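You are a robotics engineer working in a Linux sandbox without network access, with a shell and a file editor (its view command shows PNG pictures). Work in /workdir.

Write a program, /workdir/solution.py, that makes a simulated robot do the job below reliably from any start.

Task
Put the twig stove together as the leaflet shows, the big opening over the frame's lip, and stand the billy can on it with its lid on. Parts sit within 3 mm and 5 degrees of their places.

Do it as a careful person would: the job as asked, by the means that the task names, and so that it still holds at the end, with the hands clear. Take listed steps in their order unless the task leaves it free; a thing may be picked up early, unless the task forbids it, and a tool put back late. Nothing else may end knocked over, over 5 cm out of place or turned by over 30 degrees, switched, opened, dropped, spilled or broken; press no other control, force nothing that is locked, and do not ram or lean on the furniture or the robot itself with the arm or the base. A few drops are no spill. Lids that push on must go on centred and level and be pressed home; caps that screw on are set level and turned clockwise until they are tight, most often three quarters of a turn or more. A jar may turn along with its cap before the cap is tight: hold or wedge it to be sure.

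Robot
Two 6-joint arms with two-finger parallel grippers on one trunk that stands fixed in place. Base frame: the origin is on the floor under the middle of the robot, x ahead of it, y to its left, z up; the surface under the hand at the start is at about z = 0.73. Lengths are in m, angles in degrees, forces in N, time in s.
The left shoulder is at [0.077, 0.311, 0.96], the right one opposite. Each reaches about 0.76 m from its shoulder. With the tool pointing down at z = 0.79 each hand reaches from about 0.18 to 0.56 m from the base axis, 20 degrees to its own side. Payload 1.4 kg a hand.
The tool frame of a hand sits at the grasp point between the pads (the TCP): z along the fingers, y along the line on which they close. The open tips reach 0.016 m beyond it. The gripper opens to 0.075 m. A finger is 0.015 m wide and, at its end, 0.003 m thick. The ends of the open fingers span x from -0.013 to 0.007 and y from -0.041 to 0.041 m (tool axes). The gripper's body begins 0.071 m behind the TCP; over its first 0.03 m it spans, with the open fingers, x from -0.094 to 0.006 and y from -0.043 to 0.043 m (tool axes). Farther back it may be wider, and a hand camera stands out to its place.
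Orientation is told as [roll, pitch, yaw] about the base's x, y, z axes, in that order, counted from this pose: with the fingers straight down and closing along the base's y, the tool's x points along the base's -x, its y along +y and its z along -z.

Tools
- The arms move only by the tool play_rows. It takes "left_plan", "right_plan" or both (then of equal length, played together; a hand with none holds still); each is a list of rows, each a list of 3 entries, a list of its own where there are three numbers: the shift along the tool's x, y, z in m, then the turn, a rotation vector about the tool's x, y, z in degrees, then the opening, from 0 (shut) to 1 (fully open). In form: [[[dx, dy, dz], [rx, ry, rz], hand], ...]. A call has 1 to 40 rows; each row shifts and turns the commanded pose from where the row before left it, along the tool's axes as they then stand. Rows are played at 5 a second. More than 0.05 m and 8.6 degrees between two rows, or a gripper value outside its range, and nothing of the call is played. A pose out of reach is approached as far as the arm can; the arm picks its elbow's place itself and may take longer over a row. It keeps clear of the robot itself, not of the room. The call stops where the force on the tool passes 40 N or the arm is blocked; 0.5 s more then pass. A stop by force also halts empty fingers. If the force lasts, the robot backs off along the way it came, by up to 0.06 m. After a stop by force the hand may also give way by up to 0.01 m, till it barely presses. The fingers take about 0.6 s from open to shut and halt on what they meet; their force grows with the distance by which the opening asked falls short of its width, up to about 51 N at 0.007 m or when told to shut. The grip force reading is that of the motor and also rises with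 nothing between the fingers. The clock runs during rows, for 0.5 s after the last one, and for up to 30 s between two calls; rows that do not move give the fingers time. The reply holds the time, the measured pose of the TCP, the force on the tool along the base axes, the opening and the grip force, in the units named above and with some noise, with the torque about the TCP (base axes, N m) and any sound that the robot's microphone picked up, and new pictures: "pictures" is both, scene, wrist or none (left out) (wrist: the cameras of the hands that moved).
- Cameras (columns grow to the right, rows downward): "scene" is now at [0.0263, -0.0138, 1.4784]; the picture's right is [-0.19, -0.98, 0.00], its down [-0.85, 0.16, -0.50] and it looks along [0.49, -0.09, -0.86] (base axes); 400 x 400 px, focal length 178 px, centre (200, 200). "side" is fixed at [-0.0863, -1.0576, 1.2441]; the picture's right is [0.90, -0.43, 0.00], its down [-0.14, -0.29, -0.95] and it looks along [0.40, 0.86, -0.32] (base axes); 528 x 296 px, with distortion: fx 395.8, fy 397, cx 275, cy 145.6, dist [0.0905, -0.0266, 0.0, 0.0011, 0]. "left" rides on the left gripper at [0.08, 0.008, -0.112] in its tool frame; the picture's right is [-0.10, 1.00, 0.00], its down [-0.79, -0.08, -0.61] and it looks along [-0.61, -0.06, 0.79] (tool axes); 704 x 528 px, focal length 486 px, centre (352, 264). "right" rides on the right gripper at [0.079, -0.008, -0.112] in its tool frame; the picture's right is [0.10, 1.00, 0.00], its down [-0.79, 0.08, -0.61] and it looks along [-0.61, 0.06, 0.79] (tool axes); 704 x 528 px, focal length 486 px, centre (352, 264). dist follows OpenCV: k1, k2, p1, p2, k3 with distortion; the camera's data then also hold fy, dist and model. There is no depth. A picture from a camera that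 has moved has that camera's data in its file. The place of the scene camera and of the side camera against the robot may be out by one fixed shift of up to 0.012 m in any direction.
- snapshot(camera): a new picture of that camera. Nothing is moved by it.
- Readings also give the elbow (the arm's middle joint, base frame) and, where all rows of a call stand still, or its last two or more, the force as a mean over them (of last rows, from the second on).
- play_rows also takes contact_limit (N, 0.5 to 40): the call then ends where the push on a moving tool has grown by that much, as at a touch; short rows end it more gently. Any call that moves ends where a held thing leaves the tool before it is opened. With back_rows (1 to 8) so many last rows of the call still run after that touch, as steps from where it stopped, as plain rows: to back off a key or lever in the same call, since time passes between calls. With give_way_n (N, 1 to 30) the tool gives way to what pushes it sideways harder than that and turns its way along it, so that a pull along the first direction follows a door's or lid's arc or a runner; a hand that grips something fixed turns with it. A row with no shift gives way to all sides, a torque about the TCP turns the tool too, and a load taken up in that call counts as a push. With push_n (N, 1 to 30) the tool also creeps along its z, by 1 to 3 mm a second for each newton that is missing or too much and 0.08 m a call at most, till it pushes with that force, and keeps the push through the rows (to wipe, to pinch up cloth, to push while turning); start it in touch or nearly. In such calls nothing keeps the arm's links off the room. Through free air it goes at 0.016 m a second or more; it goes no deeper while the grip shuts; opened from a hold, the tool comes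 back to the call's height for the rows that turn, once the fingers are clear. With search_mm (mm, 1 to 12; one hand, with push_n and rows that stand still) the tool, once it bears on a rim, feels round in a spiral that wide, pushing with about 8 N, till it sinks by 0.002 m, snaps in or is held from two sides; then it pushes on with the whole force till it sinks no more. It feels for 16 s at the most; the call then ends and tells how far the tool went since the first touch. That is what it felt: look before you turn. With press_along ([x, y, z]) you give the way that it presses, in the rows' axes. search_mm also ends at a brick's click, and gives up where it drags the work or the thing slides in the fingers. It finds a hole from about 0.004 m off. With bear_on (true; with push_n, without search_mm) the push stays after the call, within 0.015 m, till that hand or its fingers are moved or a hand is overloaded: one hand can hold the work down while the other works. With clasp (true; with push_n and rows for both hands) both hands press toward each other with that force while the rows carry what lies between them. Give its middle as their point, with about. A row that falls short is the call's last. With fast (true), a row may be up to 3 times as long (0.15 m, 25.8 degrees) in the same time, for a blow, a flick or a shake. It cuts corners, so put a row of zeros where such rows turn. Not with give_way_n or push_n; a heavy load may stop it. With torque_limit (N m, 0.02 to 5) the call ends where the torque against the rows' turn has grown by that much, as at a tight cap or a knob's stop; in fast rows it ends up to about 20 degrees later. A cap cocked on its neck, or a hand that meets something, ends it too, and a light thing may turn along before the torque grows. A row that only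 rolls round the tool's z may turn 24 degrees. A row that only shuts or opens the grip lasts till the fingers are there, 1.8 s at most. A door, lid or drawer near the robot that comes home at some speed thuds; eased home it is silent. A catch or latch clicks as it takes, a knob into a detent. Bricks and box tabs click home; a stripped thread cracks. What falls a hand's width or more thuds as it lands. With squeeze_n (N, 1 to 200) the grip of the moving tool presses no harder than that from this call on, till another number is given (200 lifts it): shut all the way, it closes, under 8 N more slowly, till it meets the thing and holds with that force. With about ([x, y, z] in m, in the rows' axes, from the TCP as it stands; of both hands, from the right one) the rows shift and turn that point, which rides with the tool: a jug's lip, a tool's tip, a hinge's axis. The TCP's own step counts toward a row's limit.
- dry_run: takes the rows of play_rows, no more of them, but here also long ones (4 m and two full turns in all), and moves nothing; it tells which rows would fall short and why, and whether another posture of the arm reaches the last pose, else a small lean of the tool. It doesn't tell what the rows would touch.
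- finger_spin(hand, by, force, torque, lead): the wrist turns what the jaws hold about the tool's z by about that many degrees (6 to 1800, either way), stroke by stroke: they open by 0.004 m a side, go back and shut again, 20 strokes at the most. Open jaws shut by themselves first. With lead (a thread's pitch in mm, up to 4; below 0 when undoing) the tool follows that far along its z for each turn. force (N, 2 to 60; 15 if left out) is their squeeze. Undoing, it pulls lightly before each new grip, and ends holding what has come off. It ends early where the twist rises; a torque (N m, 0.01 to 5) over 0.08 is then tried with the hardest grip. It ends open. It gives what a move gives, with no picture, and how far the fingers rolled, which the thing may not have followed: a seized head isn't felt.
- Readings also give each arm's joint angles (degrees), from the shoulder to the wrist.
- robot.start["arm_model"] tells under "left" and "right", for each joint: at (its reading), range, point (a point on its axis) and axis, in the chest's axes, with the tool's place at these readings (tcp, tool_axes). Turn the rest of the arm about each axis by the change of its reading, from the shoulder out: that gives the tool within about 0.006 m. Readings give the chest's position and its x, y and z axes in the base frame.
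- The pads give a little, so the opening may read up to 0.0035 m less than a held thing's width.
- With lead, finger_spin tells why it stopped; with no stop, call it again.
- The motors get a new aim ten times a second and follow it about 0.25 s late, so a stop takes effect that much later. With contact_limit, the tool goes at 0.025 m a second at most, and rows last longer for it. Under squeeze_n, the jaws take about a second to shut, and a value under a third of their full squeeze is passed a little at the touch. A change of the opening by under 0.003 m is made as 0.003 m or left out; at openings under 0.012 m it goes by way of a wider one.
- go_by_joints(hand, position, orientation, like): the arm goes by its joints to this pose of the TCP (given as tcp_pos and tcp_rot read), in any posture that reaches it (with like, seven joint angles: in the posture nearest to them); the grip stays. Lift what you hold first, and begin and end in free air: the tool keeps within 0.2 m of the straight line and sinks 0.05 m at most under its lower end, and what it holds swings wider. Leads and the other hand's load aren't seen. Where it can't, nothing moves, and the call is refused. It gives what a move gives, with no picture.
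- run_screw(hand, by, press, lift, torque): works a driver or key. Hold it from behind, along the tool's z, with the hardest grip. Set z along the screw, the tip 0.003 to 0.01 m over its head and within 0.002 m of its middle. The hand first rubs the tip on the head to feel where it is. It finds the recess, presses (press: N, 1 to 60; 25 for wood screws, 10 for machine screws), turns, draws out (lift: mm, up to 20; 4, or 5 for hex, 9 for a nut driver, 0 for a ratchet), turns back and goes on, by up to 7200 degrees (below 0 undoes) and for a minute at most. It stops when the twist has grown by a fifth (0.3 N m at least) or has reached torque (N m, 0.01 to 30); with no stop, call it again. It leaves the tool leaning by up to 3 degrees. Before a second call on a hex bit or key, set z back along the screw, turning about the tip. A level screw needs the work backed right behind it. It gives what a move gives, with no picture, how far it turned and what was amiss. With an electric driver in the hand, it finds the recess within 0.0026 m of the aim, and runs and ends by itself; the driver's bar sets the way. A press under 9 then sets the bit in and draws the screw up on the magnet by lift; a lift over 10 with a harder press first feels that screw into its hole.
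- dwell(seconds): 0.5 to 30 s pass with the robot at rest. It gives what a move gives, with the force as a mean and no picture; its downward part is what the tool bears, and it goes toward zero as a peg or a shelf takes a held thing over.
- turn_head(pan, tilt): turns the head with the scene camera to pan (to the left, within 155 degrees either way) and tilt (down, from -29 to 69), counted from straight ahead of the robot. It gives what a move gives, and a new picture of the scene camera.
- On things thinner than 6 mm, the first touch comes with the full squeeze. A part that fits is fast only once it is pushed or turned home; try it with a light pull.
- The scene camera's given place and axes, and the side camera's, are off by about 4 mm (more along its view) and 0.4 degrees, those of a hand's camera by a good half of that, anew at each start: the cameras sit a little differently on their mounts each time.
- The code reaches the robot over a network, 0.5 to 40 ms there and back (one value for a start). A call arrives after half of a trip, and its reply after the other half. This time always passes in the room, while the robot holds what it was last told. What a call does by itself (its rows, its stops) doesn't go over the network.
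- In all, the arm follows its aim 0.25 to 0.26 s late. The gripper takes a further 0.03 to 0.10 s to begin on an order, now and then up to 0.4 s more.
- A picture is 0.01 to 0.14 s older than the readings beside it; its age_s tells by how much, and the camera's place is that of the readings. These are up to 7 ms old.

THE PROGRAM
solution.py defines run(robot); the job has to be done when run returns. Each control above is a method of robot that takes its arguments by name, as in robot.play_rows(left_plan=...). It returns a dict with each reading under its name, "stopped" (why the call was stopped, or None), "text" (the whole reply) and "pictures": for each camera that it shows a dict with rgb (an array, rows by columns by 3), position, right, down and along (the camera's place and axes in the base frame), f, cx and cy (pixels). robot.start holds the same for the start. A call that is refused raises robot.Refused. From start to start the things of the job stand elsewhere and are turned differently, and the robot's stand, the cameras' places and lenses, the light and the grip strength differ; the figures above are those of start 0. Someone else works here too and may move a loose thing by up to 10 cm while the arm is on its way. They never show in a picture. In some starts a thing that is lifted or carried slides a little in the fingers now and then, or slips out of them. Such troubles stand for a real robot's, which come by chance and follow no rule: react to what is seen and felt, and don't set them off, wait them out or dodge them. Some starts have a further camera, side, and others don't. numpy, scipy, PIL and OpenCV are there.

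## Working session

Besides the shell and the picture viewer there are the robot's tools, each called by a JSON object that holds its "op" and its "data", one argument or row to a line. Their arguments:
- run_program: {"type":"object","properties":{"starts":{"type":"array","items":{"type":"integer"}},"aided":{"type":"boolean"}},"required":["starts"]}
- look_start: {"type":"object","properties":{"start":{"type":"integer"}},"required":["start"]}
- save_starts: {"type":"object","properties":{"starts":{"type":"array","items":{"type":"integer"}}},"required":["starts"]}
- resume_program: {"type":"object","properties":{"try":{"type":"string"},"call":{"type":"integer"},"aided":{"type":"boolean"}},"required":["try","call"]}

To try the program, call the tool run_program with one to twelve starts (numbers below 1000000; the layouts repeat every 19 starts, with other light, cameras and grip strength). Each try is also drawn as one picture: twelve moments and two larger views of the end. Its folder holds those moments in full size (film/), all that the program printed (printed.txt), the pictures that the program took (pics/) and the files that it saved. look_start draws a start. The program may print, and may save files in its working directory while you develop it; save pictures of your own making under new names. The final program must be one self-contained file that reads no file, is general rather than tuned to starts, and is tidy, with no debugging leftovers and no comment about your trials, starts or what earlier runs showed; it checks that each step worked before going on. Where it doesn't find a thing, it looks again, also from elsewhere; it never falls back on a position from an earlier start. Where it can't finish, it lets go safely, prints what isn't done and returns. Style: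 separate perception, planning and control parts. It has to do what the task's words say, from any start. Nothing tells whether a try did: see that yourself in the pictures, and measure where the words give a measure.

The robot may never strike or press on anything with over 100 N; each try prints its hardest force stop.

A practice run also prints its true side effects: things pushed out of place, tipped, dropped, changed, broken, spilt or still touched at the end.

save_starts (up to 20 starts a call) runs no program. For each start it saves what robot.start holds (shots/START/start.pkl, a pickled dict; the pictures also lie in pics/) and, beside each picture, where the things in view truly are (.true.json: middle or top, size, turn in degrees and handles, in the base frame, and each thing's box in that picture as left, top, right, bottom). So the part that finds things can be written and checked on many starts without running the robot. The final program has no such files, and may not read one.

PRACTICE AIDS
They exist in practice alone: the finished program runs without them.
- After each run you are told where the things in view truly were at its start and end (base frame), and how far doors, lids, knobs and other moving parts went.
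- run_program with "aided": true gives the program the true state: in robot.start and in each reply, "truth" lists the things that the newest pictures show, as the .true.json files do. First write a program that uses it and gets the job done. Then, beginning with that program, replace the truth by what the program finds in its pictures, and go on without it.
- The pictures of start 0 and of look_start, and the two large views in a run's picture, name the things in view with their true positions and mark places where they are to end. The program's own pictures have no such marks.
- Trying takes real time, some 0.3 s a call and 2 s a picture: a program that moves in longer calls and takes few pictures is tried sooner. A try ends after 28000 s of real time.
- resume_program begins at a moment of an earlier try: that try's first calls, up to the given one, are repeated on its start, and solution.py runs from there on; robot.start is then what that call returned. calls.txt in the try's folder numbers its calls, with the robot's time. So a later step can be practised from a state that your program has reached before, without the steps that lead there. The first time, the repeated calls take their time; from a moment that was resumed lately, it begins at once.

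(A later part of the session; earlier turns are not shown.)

```bash
cd /workdir; cat src/04* src/05* src/06x*
```

```text
# ======================================================================================================
# Perception: fitting edge models to one picture
# ======================================================================================================

Edges = namedtuple('Edges', 'points pixels normals slopes')
Fit = namedtuple('Fit', 'pose information pull share count merit')      # share of its points that meet an edge
NO_FIT = Fit(None, None, None, 0.0, 0, -np.inf)

ORIENTATIONS = 8
EDGE_NOISE, MODEL_ERROR = 0.65, 0.2 * MM             # in pixels, and on the thing
NEAREST = 0.06
INDEPENDENT_POINTS = 40
CHANCE_HITS = 0.3


def camera_pose(picture):
    u, _, v = np.linalg.svd(np.array([picture['right'], picture['down'], picture['along']]).T)
    return pose(u @ v, picture['position'])


def project(picture, points):
    """Pixels of points that are given in the camera's axes."""
    depth = np.maximum(points[..., 2:], 0.01)
    return points[..., :2] / depth * picture['f'] + (picture['cx'] - 0.5, picture['cy'] - 0.5)


def free_view(picture, mount, opening):
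    """The part of a hand camera's picture that its own gripper leaves free."""
    free = np.ones(picture['rgb'].shape[:2], np.uint8)
    finger = np.array([(8, -1, 17), (-9, -1, 17), (8, 4, 17), (-9, 4, 17), (9, 13, -40), (9, 25, -66),
                       (9, -1, -66), (-60, -1, -66), (-60, 25, -66)]) * MM + (0, opening * FULL_OPENING / 2, 0)
    body = np.array(list(itertools.product((-90, 9), (-48, 48), (-66, -110)))) * MM
    for part in (finger, finger * (1, -1, 1), body):
        corners = project(picture, apply(inverse(mount), part))
        cv2.fillConvexPoly(free, cv2.convexHull(corners.astype(np.int32)), 0)
    return cv2.erode(free, np.ones((13, 13), np.uint8), borderValue=0) > 0


def visible_edges(picture, free, place, members, blocked):
    """The edge points that a camera sees of a rigid group.

    place is the group's pose in the camera's axes, members are (shape, pose in the group), and blocked
    tells for points in the camera's axes whether something else hides them.
    """
    eye = inverse(place)[:3, 3]
    outlines = [shape.outline(apply(inverse(at), eye)) for shape, at in members]
    points = np.vstack([apply(at, p) for (p, _), (_, at) in zip(outlines, members)])
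    directions = np.vstack([d @ at[:3, :3].T for (_, d), (_, at) in zip(outlines, members)])
    seen = apply(place, points)
    pixels = project(picture, seen)
    tangents = project(picture, apply(place, points + directions * MM)) - pixels
    lengths = np.linalg.norm(tangents, axis=1) + 1e-9
    keep = ((seen[:, 2] > NEAREST) & (lengths * seen[:, 2] > 0.25 * MM * picture['f'])
            & (pixels > 0).all(1) & (pixels < free.shape[::-1]).all(1))
    keep[keep] = free[pixels[keep, 1].astype(int), pixels[keep, 0].astype(int)]
    for shape, at in members:
        keep[keep] = ~shape.hides(apply(inverse(at), eye), apply(inverse(at), points[keep]))
    keep[keep] = ~blocked(seen[keep])
    normals = tangents[keep, ::-1] * (-1, 1) / lengths[keep, None]
    seen = seen[keep]
    across = np.column_stack([normals, -(normals * seen[:, :2]).sum(1) / seen[:, 2]]) * picture['f'] / seen[:, 2:]
    across = across @ place[:3, :3]
    slopes = np.hstack([across, np.cross(points[keep], across)])
    return Edges(points[keep], pixels[keep], normals, slopes)


def edge_information(slopes, weights):
    """Weights of edge points as measurements; neighbours share their errors, so they count for less."""
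    variances = EDGE_NOISE ** 2 + ((MODEL_ERROR * slopes[:, :3]) ** 2).sum(1)
    weights = weights * min(1, INDEPENDENT_POINTS / (weights.sum() + 1e-9)) / variances
    return slopes.T @ (slopes * weights[:, None]), weights


class Photo:
    """A hand camera's picture, prepared for finding edge models in it."""

    def __init__(self, picture, free):
        self.picture, self.free = picture, free
        image = picture['rgb'].astype(np.float32)
        self.image = cv2.GaussianBlur(np.log(image + 0.35 * np.median(image)), (0, 0), 0.7)
        self.random = np.random.default_rng(0)
        self.levels = self._edge_maps()

    def _edge_maps(self):
        """How edge-like each pixel is for each orientation, at four degrees of blur."""
        gx, gy = (cv2.Sobel(self.image, cv2.CV_32F, *order, scale=1 / 8) for order in ((1, 0), (0, 1)))
        xx, xy, yy = (cv2.blur(cv2.transform(g, np.full((1, 3), 1 / 3)), (3, 3)) for g in (gx * gx, gx * gy, gy * gy))
        angles = np.arange(ORIENTATIONS) * np.pi / ORIENTATIONS
        across = [np.sqrt(np.maximum(c * c * xx + 2 * c * s * xy + s * s * yy, 0))
                  for c, s in zip(np.cos(angles).tolist(), np.sin(angles).tolist())]
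        pyramids = []
        for k in range(ORIENTATIONS):
            strength = np.maximum(across[k] - across[k - ORIENTATIONS // 2], 0) * self.free
            pyramid = [strength / (strength + 0.03)]
            for _ in range(3):
                pyramid.append(cv2.pyrDown(pyramid[-1]))
            pyramids.append([np.pad(cv2.GaussianBlur(m, (0, 0), 0.7) - 0.7 * cv2.GaussianBlur(m, (0, 0), 3), 1)
                             for m in pyramid])
        return [np.array(maps) for maps in zip(*pyramids)]

    def _scores(self, edges, places, level):
        maps = self.levels[level]
        bins = np.round(np.arctan2(edges.normals[:, 1], edges.normals[:, 0]) / np.pi * ORIENTATIONS).astype(int)
        pixels = project(self.picture, apply(places.astype(np.float32), edges.points.astype(np.float32)))
        cells = np.clip(pixels / 2 ** level + 1.5, 0, np.array(maps.shape[:0:-1]) - 1).astype(int)
        return maps[bins % ORIENTATIONS, cells[..., 1], cells[..., 0]].mean(1)

    def outline_scores(self, corners, level):
        """How well the sides of many polygons (camera's axes) meet edges."""
        maps, pixels = self.levels[level], project(self.picture, corners).astype(np.float32)
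        sides, lengths = np.roll(pixels, -1, 1) - pixels, np.linalg.norm(np.roll(corners[0], -1, 0) - corners[0], axis=1)
        bins = np.round(np.arctan2(sides[..., 0], -sides[..., 1]) / np.pi * ORIENTATIONS).astype(int) % ORIENTATIONS
        points = pixels[:, :, None] + sides[:, :, None] * np.linspace(0.07, 0.93, 8, dtype=np.float32)[:, None]
        cells = np.clip(points / 2 ** level + 1.5, 0, np.array(maps.shape[:0:-1], np.float32) - 1).astype(np.int32)
        return maps[bins[..., None], cells[..., 1], cells[..., 0]].mean(2) @ np.sqrt(lengths)

    def _draw(self, covariance, count):
        return self.random.normal(size=(count, 6)) @ np.linalg.cholesky(covariance).T

    def _search(self, edges, place, covariance, modes):
        """Poses near place at which the edges fit well, with their scores: a coarse to fine random search."""
        total = len(edges.points)
        edges = Edges(*(column[::max(1, total // 130)] for column in edges))
        metric = edges.slopes.T @ edges.slopes / len(edges.points)
        prior = np.linalg.inv(covariance)
        start = int(np.clip(np.log2(np.sqrt(np.trace(metric @ covariance)) / 2.5), 0, 2))
        volume = np.sqrt(np.linalg.det(np.eye(6) + covariance @ metric / 4 ** start))
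        motions = self._draw(covariance, int(np.clip(30 * volume, 300, 6000)))
        motions = motions[np.argsort(-self._scores(edges, place @ twist(motions), start))]
        found = []
        while len(motions) and len(found) < modes:
            best, apart = motions[:1], motions - motions[0]
            motions = motions[((apart @ metric) * apart).sum(1) > 4 ** (start + 1)]
            for level in (start, start, max(start - 1, 0), max(start - 1, 0), 0):
                steps = self._draw(np.linalg.inv(metric / 4 ** level / 0.7 + prior), 160)
                trials = np.vstack([best, best[np.arange(160) % len(best)] + steps])
                scores = self._scores(edges, place @ twist(trials), level) - 0.002 * ((trials @ prior) * trials).sum(1)
                best = trials[np.argsort(-scores)[:8]]
            found.append((scores.max() * np.sqrt(total), place @ twist(best[0])))
        return found

    def _nearest_edges(self, edges, blur):
        """For each edge point the offset to the picture's nearest edge, and that edge's weight."""
        span = np.arange(-int(2.5 * blur) - 1.5, int(2.5 * blur) + 1.6, 0.5)
        profile = 0
        for along in range(-2, 3):
            centres = edges.pixels + along * edges.normals[:, ::-1] * (-1, 1)
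            grid = (centres[:, None] + span[:, None] * edges.normals[:, None]).astype(np.float32)
            profile = profile + cv2.remap(self.image, grid, None, cv2.INTER_LINEAR, borderMode=cv2.BORDER_REPLICATE)
        slope = np.sqrt((((profile[:, 2:] - profile[:, :-2]) / 5) ** 2).mean(2))
        before, middle, after, span = slope[:, :-2], slope[:, 1:-1], slope[:, 2:], span[2:-2]
        merit = np.minimum(middle, 0.08) * (middle >= before) * (middle > after) * np.exp(-0.5 * (span / blur) ** 2)
        peak = np.arange(len(merit)), merit.argmax(1)
        vertex = 0.25 * (before - after)[peak] / ((before - 2 * middle + after)[peak] - 1e-9)
        weights = np.clip((middle[peak] - 0.007) / 0.025, 0, 1) * (merit[peak] > 0)
        return span[peak[1]] + np.clip(vertex, -0.5, 0.5), weights

    def _refine(self, edges_at, place, expected, covariance):
        prior = np.linalg.inv(covariance)
        for blur in (2.0, 1.4, 1.0, 1.0):
            edges = edges_at(place)
            if len(edges.points) < 12:
                return NO_FIT
            offsets, strengths = self._nearest_edges(edges, blur)
            motion, back = np.zeros(6), motion_between(place, expected)
            for _ in range(4):
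                misses = offsets - edges.slopes @ motion
                information, weights = edge_information(edges.slopes, strengths / (1 + (misses / (0.5 * blur)) ** 2))
                motion = np.linalg.solve(information + prior, edges.slopes.T @ (weights * offsets) + prior @ back)
            place = place @ twist(motion)
        misses = offsets - edges.slopes @ motion
        hits = strengths * (abs(misses) < 1)
        merit = (hits - CHANCE_HITS).sum() - back @ prior @ back
        return Fit(place, information, edges.slopes.T @ (weights * misses), hits.mean(), len(hits), merit)

    def match(self, members, guesses, covariance, blocked):
        """The best fit of a rigid group near any of the guessed poses (camera's axes)."""
        def edges_at(place):
            return visible_edges(self.picture, self.free, place, members, blocked)

        found = []
        for guess in guesses:
            edges = edges_at(guess)
            if len(edges.points) >= 12:
                modes = 6 if len(guesses) == 1 else 2
                found += [(*mode, guess) for mode in self._search(edges, guess, covariance, modes)]
        found.sort(key=lambda mode: -mode[0])
        fits = [self._refine(edges_at, place, guess, covariance) for _, place, guess in found[:2 + len(guesses) // 3]]
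        return max(fits, key=lambda fit: fit.merit, default=NO_FIT)



# ======================================================================================================
# Perception: likely places of a thing in the head camera's picture
# ======================================================================================================

Tint = namedtuple('Tint', 'mean scatter')            # log brightness, red over green, green over blue
Blob = namedtuple('Blob', 'tint height radius')

BENCH_TINT = Tint((0, 0, 0), (0.13, 0.017, 0.022))
IRON = Tint((-0.42, -0.01, -0.04), (0.13, 0.017, 0.025))
RUST = Tint((-0.29, 0.04, -0.03), (0.14, 0.02, 0.025))
TAN = Tint((-0.21, 0.08, 0.17), (0.2, 0.03, 0.06))
GREEN = Tint((-0.35, -0.16, 0.16), (0.22, 0.07, 0.07))

CELL = 5 * MM
WORK_MIDDLE, WORK_RADIUS = (0.48, 0.0), 0.52         # the kit lies before the robot
BENCH_GRID = np.stack(np.meshgrid(np.arange(0.2, 0.8, CELL), np.arange(-0.56, 0.56, CELL), indexing='ij'), -1)


def bench_colours(picture, height):
    """For each cell of the bench the colour that shows at that height over it, against the bench's own."""
    points = np.dstack([BENCH_GRID, np.full(BENCH_GRID.shape[:2], BENCH_Z + height)])
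    pixels = project(picture, apply(inverse(camera_pose(picture)), points)).astype(np.float32)
    image = cv2.remap(picture['rgb'].astype(np.float32), pixels, None, cv2.INTER_LINEAR)
    red, green, blue = np.moveaxis(np.log(cv2.GaussianBlur(image, (0, 0), 1) + 8), -1, 0)
    colours = np.dstack([(red + green + blue) / 3, red - green, green - blue])
    return colours - np.median(colours[(abs(BENCH_GRID - WORK_MIDDLE) < (0.17, 0.35)).all(-1)], 0)


def likeness(colours, tint):
    return np.exp(-0.5 * (((colours - tint.mean) / tint.scatter) ** 2).sum(-1))


def free_to_the_left(picture, outline):
    """The y up to which the bench is bare to the left of the things that have these outline points."""
    eye = np.array(picture['position'])
    shadow = eye + (outline - eye) * (BENCH_Z - eye[2]) / (outline[:, 2:] - eye[2])
    x, y = np.moveaxis(BENCH_GRID, -1, 0)
    strip = (y > shadow[:, 1].max() + 20 * MM) & (abs(x - 0.51) < 0.14)
    coloured = np.linalg.norm(bench_colours(picture, 0)[..., 1:], axis=-1) > 0.08
    taken = (coloured & strip).sum(0) >= 3
    return y[0, taken.argmax() if taken.any() else -1] - 10 * MM


def likely_place(picture, blob, tints, taken):
    """The bench point at which a blob of these tints stands out most; taken are (point, radius) to skip."""
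    colours = bench_colours(picture, blob.height)
    own = np.max([likeness(colours, tint) for tint in tints], 0)
    share = own / (own + likeness(colours, BENCH_TINT) + 0.03)
    distance = np.hypot(*np.mgrid[-30:31, -30:31]) * CELL
    disc, ring = distance < blob.radius, abs(distance - 1.5 * blob.radius - 10 * MM) < 10 * MM
    score = cv2.filter2D(share, -1, disc / disc.sum() - ring / ring.sum())
    score *= np.exp(-(np.linalg.norm(BENCH_GRID - WORK_MIDDLE, axis=-1) / WORK_RADIUS) ** 16)
    for point, radius in taken:
        score[np.linalg.norm(BENCH_GRID - point, axis=-1) < radius] = -1
    return BENCH_GRID[np.unravel_index(score.argmax(), score.shape)]


# ======================================================================================================
# Perception: a plate or a bar that has fallen, and may lie or lean in any way
# ======================================================================================================

FALL_RADIUS = 0.15
FALL_AREA = Shape()
FALL_AREA.cylinder(130, (0, 30))
LOW_THING = 35 * MM                                  # a sheet lies on lower things and leans against higher ones


def support_heights(solids, points):
    """The height of the bench, or of the low solids on it, under each of these points."""
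    low, size = points.reshape(-1, 3).min(0)[:2], 2 * MM
    cells = ((points[..., :2] - low) / size).astype(int)
    heights = np.full(cells.reshape(-1, 2).max(0) + 1, BENCH_Z, np.float32)
    for shape, place in solids:
        for box in shape.boxes:
            corners = apply(place, np.array(list(itertools.product(*box))))
            if corners[:, 2].max() < BENCH_Z + LOW_THING:
                outline, mask = ((corners[:, :2] - low) / size).astype(np.int32), np.zeros(heights.shape, np.uint8)
                cv2.fillConvexPoly(mask, cv2.convexHull(outline[:, ::-1].copy()), 1)
                heights = np.maximum(heights, mask * corners[:, 2].max())
    return heights[cells[..., 0], cells[..., 1]]


def face_points(shape, across, up):
    """Points on a sheet's middle plane, from its middle, at these shares of its half width and half height."""
    return np.column_stack([across, np.zeros(len(across)), up]) * shape.half


def lying_poses(shape, solids, spot, count, random):
    """Random poses of a sheet's middle around a spot: flat, aslant or on edge, and let down till they touch."""
    kind = random.random(count)
    steep = kind > 0.7
    tilt = np.where(steep, random.uniform(25, 90, count), random.uniform(0, 25, count) * (kind > 0.15))
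    spin = np.where(steep, 90 * random.integers(0, 2, count), random.uniform(0, 180, count))
    heading, bearing = random.uniform(0, 360, (2, count))
    places = np.tile(np.eye(4), (count, 1, 1))
    places[:, :3, :3] = Rotation.from_euler('ZXY', np.column_stack([heading, 90 - tilt, spin]), degrees=True).as_matrix()
    places[:, :2, 3] = spot + np.column_stack(_turned(FALL_RADIUS * random.random(count) ** 0.6, 0, bearing * DEG))
    points = apply(places, face_points(shape, *np.mgrid[-1:1:5j, -1:1:5j].reshape(2, -1)))
    places[:, 2, 3] = (support_heights(solids, points) - points[..., 2]).max(1) + MM
    return places


class FallenSheet:
    """Finds a sheet in several pictures at once, by the edges that the known things do not account for."""

    def __init__(self, world, part, random):
        self.world, self.part, self.random, self.views = world, part, random, []

    def add(self, sighting):
        world, arm, photo = self.world, sighting.arm, sighting.photo
        known = np.zeros(photo.free.shape, np.uint8)
        for thing in world.scene():
            edges = world.shown(arm, arm.camera.pose, [thing])
            for pixel, along in zip(edges.pixels, 3 * edges.normals[:, ::-1] * (-1, 1)):
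                cv2.line(known, *(tuple(np.round(pixel + way).astype(int)) for way in (along, -along)), 1, 5)
        self.views.append((photo, Photo(photo.picture, photo.free & (known == 0)), arm.camera.pose,
                           world.screen(arm, arm.camera.pose, [self.part])))

    @staticmethod
    def _facing(places):
        """How much a view counts, from poses in its camera's axes: seen edge on, a sheet fits any long line."""
        cosines = (places[..., :3, 1] * places[..., :3, 3]).sum(-1) / np.linalg.norm(places[..., :3, 3], axis=-1)
        return np.clip(4 * abs(cosines) - 0.6, 0, 1)

    def _scores(self, places, level):
        corners, total = face_points(self.part.shape, (-1, 1, 1, -1), (-1, -1, 1, 1)), 0
        for _, unknown, camera, _ in self.views:
            seen = inverse(camera) @ places
            total = total + self._facing(seen) * unknown.outline_scores(apply(seen, corners), level)
        return total

    def _climb(self, place):
        best = place[None]
        for level, size in ((3, 6), (2, 4), (2, 3), (1, 2), (1, 1.2), (0, 0.8), (0, 0.5)):
            steps = twist(self.random.normal(size=(400, 6)) * size * np.repeat([MM, 1.2 * DEG], 3))
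            trials = np.vstack([best, best[np.arange(400) % len(best)] @ steps])
            scores = self._scores(trials, level)
            best = trials[np.argsort(-scores)[:8]]
        return scores.max(), best[0]

    def _outlines(self, spot):
        """The poses, best first, at which the sheet's outline meets most edges."""
        solids, kept = solids_of(self.world.scene()), []
        for _ in range(12):
            places = lying_poses(self.part.shape, solids, spot, 40000, self.random)
            kept.append(places[np.argsort(-self._scores(places, 2))[:50]])
        places, climbed = np.vstack(kept), []
        places = places[np.argsort(-self._scores(places, 2))]
        while len(places) and len(climbed) < 40:
            climbed.append(self._climb(places[0]))
            places = places[1:][np.linalg.norm(places[1:, :3, 3] - places[0, :3, 3], axis=1) > 6 * MM]
        return [place for _, place in sorted(climbed, key=lambda pair: -pair[0])]

    def _merit(self, place, play):
        total = 0
        for photo, _, camera, blocked in self.views:
            seen = inverse(camera) @ place
            fit = photo.match([(self.part.shape, np.eye(4))], [seen], play, blocked)
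            total += self._facing(seen @ self.part.shape.middle) * fit.count * (fit.share - SEEN)
        return total

    def likeliest(self, spot, slots):
        """The merit, parent and pose that suit the pictures best: one of slots, or lying around a spot."""
        shape, outlines = self.part.shape, []
        for place in self._outlines(spot):
            if len(outlines) < 3 and all(np.linalg.norm((place - other)[:3, 3]) > 6 * MM for other in outlines):
                outlines.append(place)
        turns = (0, 180) if shape is BAR else (0, 90, 180, 270)
        lying = [place @ turn('y', angle) @ inverse(shape.middle) for place in outlines for angle in turns]
        rated = [(self._merit(place, spread(1, 1)), None, place) for place in lying]
        rated += [(1.1 * self._merit(parent.pose @ local, spread(1.5, (4, 1, 1))), parent, local) for parent, local in slots]
        return max(rated, key=lambda option: option[0])
```

```bash
cd /workdir; cat src/06_*
```

```text
# ======================================================================================================
# Perception: one Kalman filter over the places of the things and the errors of the arms
# ======================================================================================================

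SEEN_PLAINLY, SEEN_WELL, SEEN = 0.75, 0.62, 0.48     # share of a model's edge points that meet an edge
FEWEST_POINTS = 35
SURPRISE = 22
FIT_FLOOR, GROUP_FLOOR = spread(0.15, 0.1), spread(1.0, 0.7)
RANGE_ERROR = 0.0025                                 # of a fit, along the line of sight
SEARCH_FLOOR, ANY_ROUND_TURN = spread(0.8, 0.6), spread(0, (0, 0, 3))
PINCHED_FLAT, PINCHED_ROUND = spread((1.5, 0.4, 1.5), (0.6, 1.5, 0.6)), spread((2.5, 1, 2.5), 3.5)
UNKNOWN_PLACE = spread((16, 16, 0.5), (0.15, 0.15, 8))


def on_bench_spread(millimetres, degrees):
    return spread((millimetres, millimetres, 0.01), (0.01, 0.01, degrees))


def nearest_turn(part, place):
    """Of the poses in which a part looks as it does at place, the nearest to its own."""
    period = 360 / part.shape.symmetry if part.shape.symmetry else 1e-6
    return place @ turn('z', period * round(yaw_of(inverse(place) @ part.pose) / period))


def seat_error(part, base, seat):
    return motion_between(nearest_turn(part, base.pose @ seat), part.pose)


class Body:
    """Something rigid whose pose is estimated against its parent (None: the base frame)."""

    def __init__(self, parent, local, covariance):
        self.parent, self.local, self.prior = parent, local, covariance

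    @property
    def pose(self):
        return self.local if self.parent is None else self.parent.pose @ self.local

    def slopes(self):
        return adjoint(self.pose)

    def correct(self, change):
        self.local = self.local @ twist(change)


class Thing(Body):
    """A part of the kit or a holder. It is lost until a hand camera has found it."""

    def __init__(self, name, shape, blob, holder=None, slot=None):
        super().__init__(holder, np.eye(4) if slot is None else slot, spread((1.5, 0.6, 0.5), (1.5, 0.4, 0.5)))
        self.name, self.shape, self.blob, self.lost = name, shape, blob, holder is None
        self.holder, self.home = holder, slot            # where it is kept: on a holder, or (None) on the bench

    @property
    def root(self):
        return self.parent.root if isinstance(self.parent, Thing) else self

    @property
    def on_bench(self):
        return self.parent is None

    @property
    def fallen(self):
        return self.on_bench and self.shape.sheet

    @property
    def in_hand(self):
        return not self.on_bench and self.root is self

    def about_pads(self, covariance):
        """A held thing's covariance from one that is given about the pads, in the tool's axes."""
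        carry = adjoint(inverse(self.local) @ shift(z=PAD_MIDDLE))
        return carry @ covariance @ carry.T

    @property
    def slip(self):
        """How far the thing may have shifted when it is not where it is expected."""
        if self.in_hand:
            return self.about_pads(spread((5, 1, 5), (5, 8, 5) if self.shape.rounds else (2, 8, 2)))
        return on_bench_spread(7, 5) if self.on_bench and not self.fallen else spread(2.5, 2.5)


class Arm:
    """An arm's readings and how they err: each joint has an offset, sags under weight and has play."""
    OFFSET, SAG, PLAY = slice(0, 6), slice(6, 12), slice(12, 18)
    PLAY_SPREAD = np.array([0.11, 0.14, 0.08, 0.15, 0.1, 0.06]) * DEG
    JOLT = np.diag(np.r_[np.zeros(12), 3 * PLAY_SPREAD] ** 2)
    parent = None

    def __init__(self, side, tool, picture):
        self.side, self.read, self.opening, self.lens = side, backward(side, tool)[0], 1.0, picture
        self.errors = np.r_[np.zeros(6), np.array([0, 0.7, 1.5, 4.5, 4.5, 0]) * DEG, np.zeros(6)]
        self.prior = np.diag(np.r_[np.array([1, 1.3, 1.3, 2.2, 1.6, 2.2, 0, 0.7, 2, 1.5, 2, 0]) * DEG,
                                   self.PLAY_SPREAD] ** 2)
        self.mount = inverse(tool) @ camera_pose(picture)
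        self.tool = Body(self, np.eye(4), spread(2, 0.05))
        self.camera = Body(self.tool, self.mount, spread((1.7, 1.7, 2.5), 0.2))
        self.correct(0)

    def error_at(self, joints):
        errors = self.errors
        return errors[self.OFFSET] + errors[self.SAG] * gravity_levers(self.side, joints) + errors[self.PLAY]

    def solve(self, tools):
        """True joint angles for true poses of the tool, and their slack."""
        return backward(self.side, tools @ inverse(self.tool.local), self.errors[self.OFFSET])

    def slopes(self):
        columns = jacobian(self.side, self.joints)
        return np.hstack([columns, columns * gravity_levers(self.side, self.joints), columns])

    def correct(self, change):
        self.errors = self.errors + change
        self.joints = self.read + self.error_at(self.read + self.errors[self.OFFSET])
        self.pose = forward(self.side, self.joints).tool


class World:
    """The estimates of all bodies with their joint covariance."""

    def __init__(self, arms, things):
        self.arms, self.things = arms, things
        bodies = [body for arm in arms for body in (arm, arm.tool, arm.camera)] + things
        ends = np.cumsum([len(body.prior) for body in bodies])
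        self.index = {body: slice(end - len(body.prior), end) for body, end in zip(bodies, ends)}
        self.covariance = np.zeros((ends[-1], ends[-1]))
        for body in bodies:
            self.loosen(body, body.prior)

    def other(self, arm):
        return self.arms[arm is self.arms[0]]

    def family(self, thing):
        """A thing and all that it carries."""
        return [thing] + [member for child in self.things if child.parent is thing for member in self.family(child)]

    def held(self, arm):
        return next((thing for thing in self.things if thing.parent is arm.tool), None)

    def members(self, things):
        return [(thing.shape, inverse(things[0].pose) @ thing.pose) for thing in things]

    def scene(self):
        """The poses of the things that are neither lost nor in a hand."""
        return {thing: thing.pose for thing in self.things if thing.root.on_bench and not thing.root.lost}

    def load(self, arm):
        """Balls, in the tool's axes, that stand for what an arm holds."""
        held = self.held(arm)
        points = [apply(held.local @ at, shape.skeleton) for shape, at in self.members(self.family(held))] if held else []
        return np.pad(np.vstack(points + [np.zeros((0, 3))]), ((0, 0), (0, 1)), constant_values=2 * MM)

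    def _slopes(self, body, against):
        """How a body's small motion against another, in its own axes, depends on the state."""
        result = np.zeros((6, len(self.covariance)))
        for link, sign in ((body, 1), (against, -1)):
            while link is not None:
                result[:, self.index[link]] += sign * link.slopes()
                link = link.parent
        return adjoint(inverse(body.pose)) @ result

    def doubt(self, body, against):
        slopes = self._slopes(body, against)
        return slopes @ self.covariance @ slopes.T

    def loosen(self, body, covariance):
        self.covariance[self.index[body], self.index[body]] += covariance

    def put(self, thing, parent, local, covariance):
        """Starts a thing's estimate afresh."""
        thing.parent, thing.local = parent, local
        self.covariance[self.index[thing]] = self.covariance[:, self.index[thing]] = 0
        self.loosen(thing, covariance)

    def lose(self, thing, near):
        """Takes in that a thing has to be looked for on the bench, near a pose."""
        self.put(thing, None, upright(near), UNKNOWN_PLACE)
        thing.lost = True

    def attach(self, thing, parent, covariance):
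        """From now on a thing goes with this parent; covariance tells how far it may shift as that begins."""
        change = np.eye(len(self.covariance))
        change[self.index[thing]] = self._slopes(thing, parent)
        thing.local, thing.parent = thing.pose if parent is None else inverse(parent.pose) @ thing.pose, parent
        self.covariance = change @ self.covariance @ change.T
        self.loosen(thing, covariance)

    def take_reading(self, arm, tool):
        """Follows an arm to a new reading; the farther a joint has turned, the less is known of its play."""
        read = backward(arm.side, tool)[0]
        travel, arm.read = abs(read - arm.read), read
        kept = np.r_[np.ones(12), np.exp(-travel / (20 * DEG))]
        self.covariance[self.index[arm]] *= kept[:, None]
        self.covariance[:, self.index[arm]] *= kept
        self.loosen(arm, np.diag(np.r_[np.zeros(12), arm.PLAY_SPREAD ** 2 * (1 - np.exp(-travel / (2 * DEG)))]))
        arm.correct(arm.errors * (kept - 1))

    def pinch(self, arm, part, grip):
        """From now on a part goes with a hand, whose pads have centred it and turned it flat to them."""
        in_plane = motion_between(grip, inverse(part.pose) @ arm.tool.pose) * (1, 0, 1, 0, 1, 0)
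        part.parent, part.local = arm.tool, inverse(grip @ twist(in_plane))
        self.put(part, arm.tool, part.local, part.about_pads(PINCHED_ROUND if part.shape.rounds else PINCHED_FLAT))

    def _weighing(self, slopes, information, floor):
        return np.linalg.inv(np.eye(6) + information @ (slopes @ self.covariance @ slopes.T + floor))

    def _update(self, slopes, information, evidence, floor):
        gain = self.covariance @ slopes.T
        weighed = gain @ self._weighing(slopes, information, floor)
        self.covariance = self.covariance - weighed @ information @ gain.T
        self.covariance = (self.covariance + self.covariance.T) / 2
        for body, index in self.index.items():
            body.correct(weighed[index] @ evidence)

    def absorb(self, arm, thing, fit, floor):
        """Takes in a fit. If it is a surprise, the thing may have slipped or an arm's joints may have given."""
        evidence = fit.information @ motion_between(inverse(arm.camera.pose) @ thing.pose, fit.pose) + fit.pull
        off = np.linalg.solve(fit.information + np.linalg.inv(spread(30, 20)), evidence)
        ray = RANGE_ERROR * np.r_[inverse(fit.pose)[:3, 3], 0, 0, 0]
        slopes, floor = self._slopes(thing, arm.camera), floor + np.outer(ray, ray)
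        if off @ self._weighing(slopes, fit.information, floor) @ fit.information @ off > SURPRISE:
            self.loosen(thing, thing.slip)
            for suspect in self.arms:
                self.loosen(suspect, Arm.JOLT * (abs(slopes[:, self.index[suspect]]).max() > MM))
        self._update(slopes, fit.information, evidence, floor)

    def bed(self, part, base, seat, play):
        """Takes in that a part lies in its seat within play, if that agrees with what was seen; tells if so."""
        off = motion_between(part.pose, nearest_turn(part, base.pose @ seat))
        slopes, information = self._slopes(part, base), np.linalg.inv(play)
        agrees = off @ self._weighing(slopes, information, 0) @ information @ off < SURPRISE
        if agrees:
            self._update(slopes, information, information @ off, 0)
        return agrees

    def screen(self, arm, camera, apart):
        """A test of which points (axes of that camera pose) the other arm or things not in apart hide."""
        other = self.other(arm)
        centres, radii = arm_balls(other.side, other.joints, other.opening)
        centres = apply(inverse(camera), centres)
        solids = [(thing.shape, inverse(thing.pose) @ camera) for thing in self.things
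                  if thing not in apart and not thing.root.lost]

        def blocked(points):
            along = np.clip(points @ centres.T / (points ** 2).sum(1, keepdims=True), 0, 1)
            hidden = (np.linalg.norm(along[..., None] * points[:, None] - centres, axis=2) < radii + MM).any(1)
            for shape, place in solids:
                hidden |= shape.hides(place[:3, 3], apply(place, points))
            return hidden

        return blocked

    def shown(self, arm, camera, group, members=None):
        """The edges of a group, or of members in its stead, that a hand camera would see from a pose."""
        return visible_edges(arm.lens, free_view(arm.lens, arm.mount, arm.opening), inverse(camera) @ group[0].pose,
                             members or self.members(group), self.screen(arm, camera, group))


class Sighting:
    """One picture of a hand camera, compared with the world and taken into it."""

    def __init__(self, world, arm, picture):
        self.world, self.arm = world, arm
        world.take_reading(arm, camera_pose(picture) @ inverse(arm.mount))
        self.photo = Photo(picture, free_view(picture, arm.mount, arm.opening))

    def _in_camera(self, thing):
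        return inverse(self.arm.camera.pose) @ thing.pose

    def follow(self, group):
        """The evidence that a rigid group is near its expected place: above 0 for it, below 0 against it."""
        thing, world, photo = group[0], self.world, self.photo
        members, expected = world.members(group), self._in_camera(thing)
        count = len(world.shown(self.arm, self.arm.camera.pose, group).points)
        if count < FEWEST_POINTS:
            return 0.0
        blocked = world.screen(self.arm, self.arm.camera.pose, group)
        near = 3 * world.doubt(thing, self.arm.camera) + SEARCH_FLOOR + ANY_ROUND_TURN * bool(thing.shape.rounds)
        fit, edge_on = photo.match(members, [expected], near, blocked), thing.shape.edge_on(inverse(expected)[:3, 3])
        if fit.share < SEEN_WELL and not edge_on:
            wide = photo.match(members, [expected], near + thing.slip, blocked)
            if wide.share > SEEN_WELL and wide.count > 2 * FEWEST_POINTS and wide.merit > 1.3 * fit.merit + 5:
                fit = wide
        if fit.share < SEEN:
            return (fit.share - SEEN_WELL) * count * (count > 2 * FEWEST_POINTS and not (edge_on and thing.in_hand))
        if not edge_on and fit.count >= FEWEST_POINTS:
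            world.absorb(self.arm, thing, fit, FIT_FLOOR if len(group) == 1 else GROUP_FLOOR)
        return 1.0 if edge_on else (fit.share - CHANCE_HITS) * fit.count

    def check(self, focus):
        """Follows all groups in view, then the things in focus one by one. Tells the evidence for each."""
        evidence = {}
        for root in dict.fromkeys(thing.root for thing in focus + self.world.things if not thing.root.lost):
            group = self.world.family(root)
            evidence[root] = self.follow(group)
            if len(group) > 1 and evidence[root]:
                for thing in group:
                    if (thing in focus or evidence[root] < 0) and (thing is root or evidence[root] > 0):
                        evidence[thing] = max(self.follow([thing]), evidence.get(thing, -np.inf))
        return evidence

    def search(self, thing):
        """Looks for a lost thing on the bench near its guessed place, at any turn; tells how well it shows."""
        world, shape, group = self.world, thing.shape, self.world.family(thing)
        members, blocked = world.members(group), world.screen(self.arm, self.arm.camera.pose, group)
        count = 24 // shape.symmetry if shape.symmetry else 1
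        guesses = [self._in_camera(thing) @ turn('z', 15 * k) for k in range(count)]
        fit = self.photo.match(members, guesses, world.doubt(thing, self.arm.camera) + SEARCH_FLOOR, blocked)
        for _ in range(2 * bool(fit.count and shape.look_alikes)):
            others = [self.photo.match(members, [fit.pose @ other], spread((5, 5, 2), (1.5, 1.5, 3)), blocked)
                      for other in shape.look_alikes]
            best = max([fit] + others, key=lambda fit: fit.merit)
            if best is fit:
                break
            fit = best
        if fit.share < (SEEN + SEEN_WELL) / 2 or fit.count < 2 * FEWEST_POINTS:
            return 0.0
        world.put(thing, None, upright(self.arm.camera.pose @ fit.pose), UNKNOWN_PLACE)
        world.absorb(self.arm, thing, fit, GROUP_FLOOR)
        return fit.share

    def mark_turn(self, thing):
        """By how many degrees a thing's lip or handle shows turned from where it is expected, or None."""
        mark, place = thing.shape.mark, self._in_camera(thing)
        blocked = self.world.screen(self.arm, self.arm.camera.pose, self.world.family(thing))

        def hidden(points):
            return blocked(points) | mark.rest.hides(inverse(place)[:3, 3], apply(inverse(place), points))

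        guesses = [place @ turn('z', 360 * k / mark.turns) for k in range(mark.turns)]
        play = spread(0.8, (0.4, 0.4, 0.3 * mark.turns))
        fit = self.photo.match([(mark.shape, np.eye(4))], guesses, play, hidden)
        return yaw_of(inverse(place) @ fit.pose) if fit.share > SEEN and fit.merit > 6 else None
```

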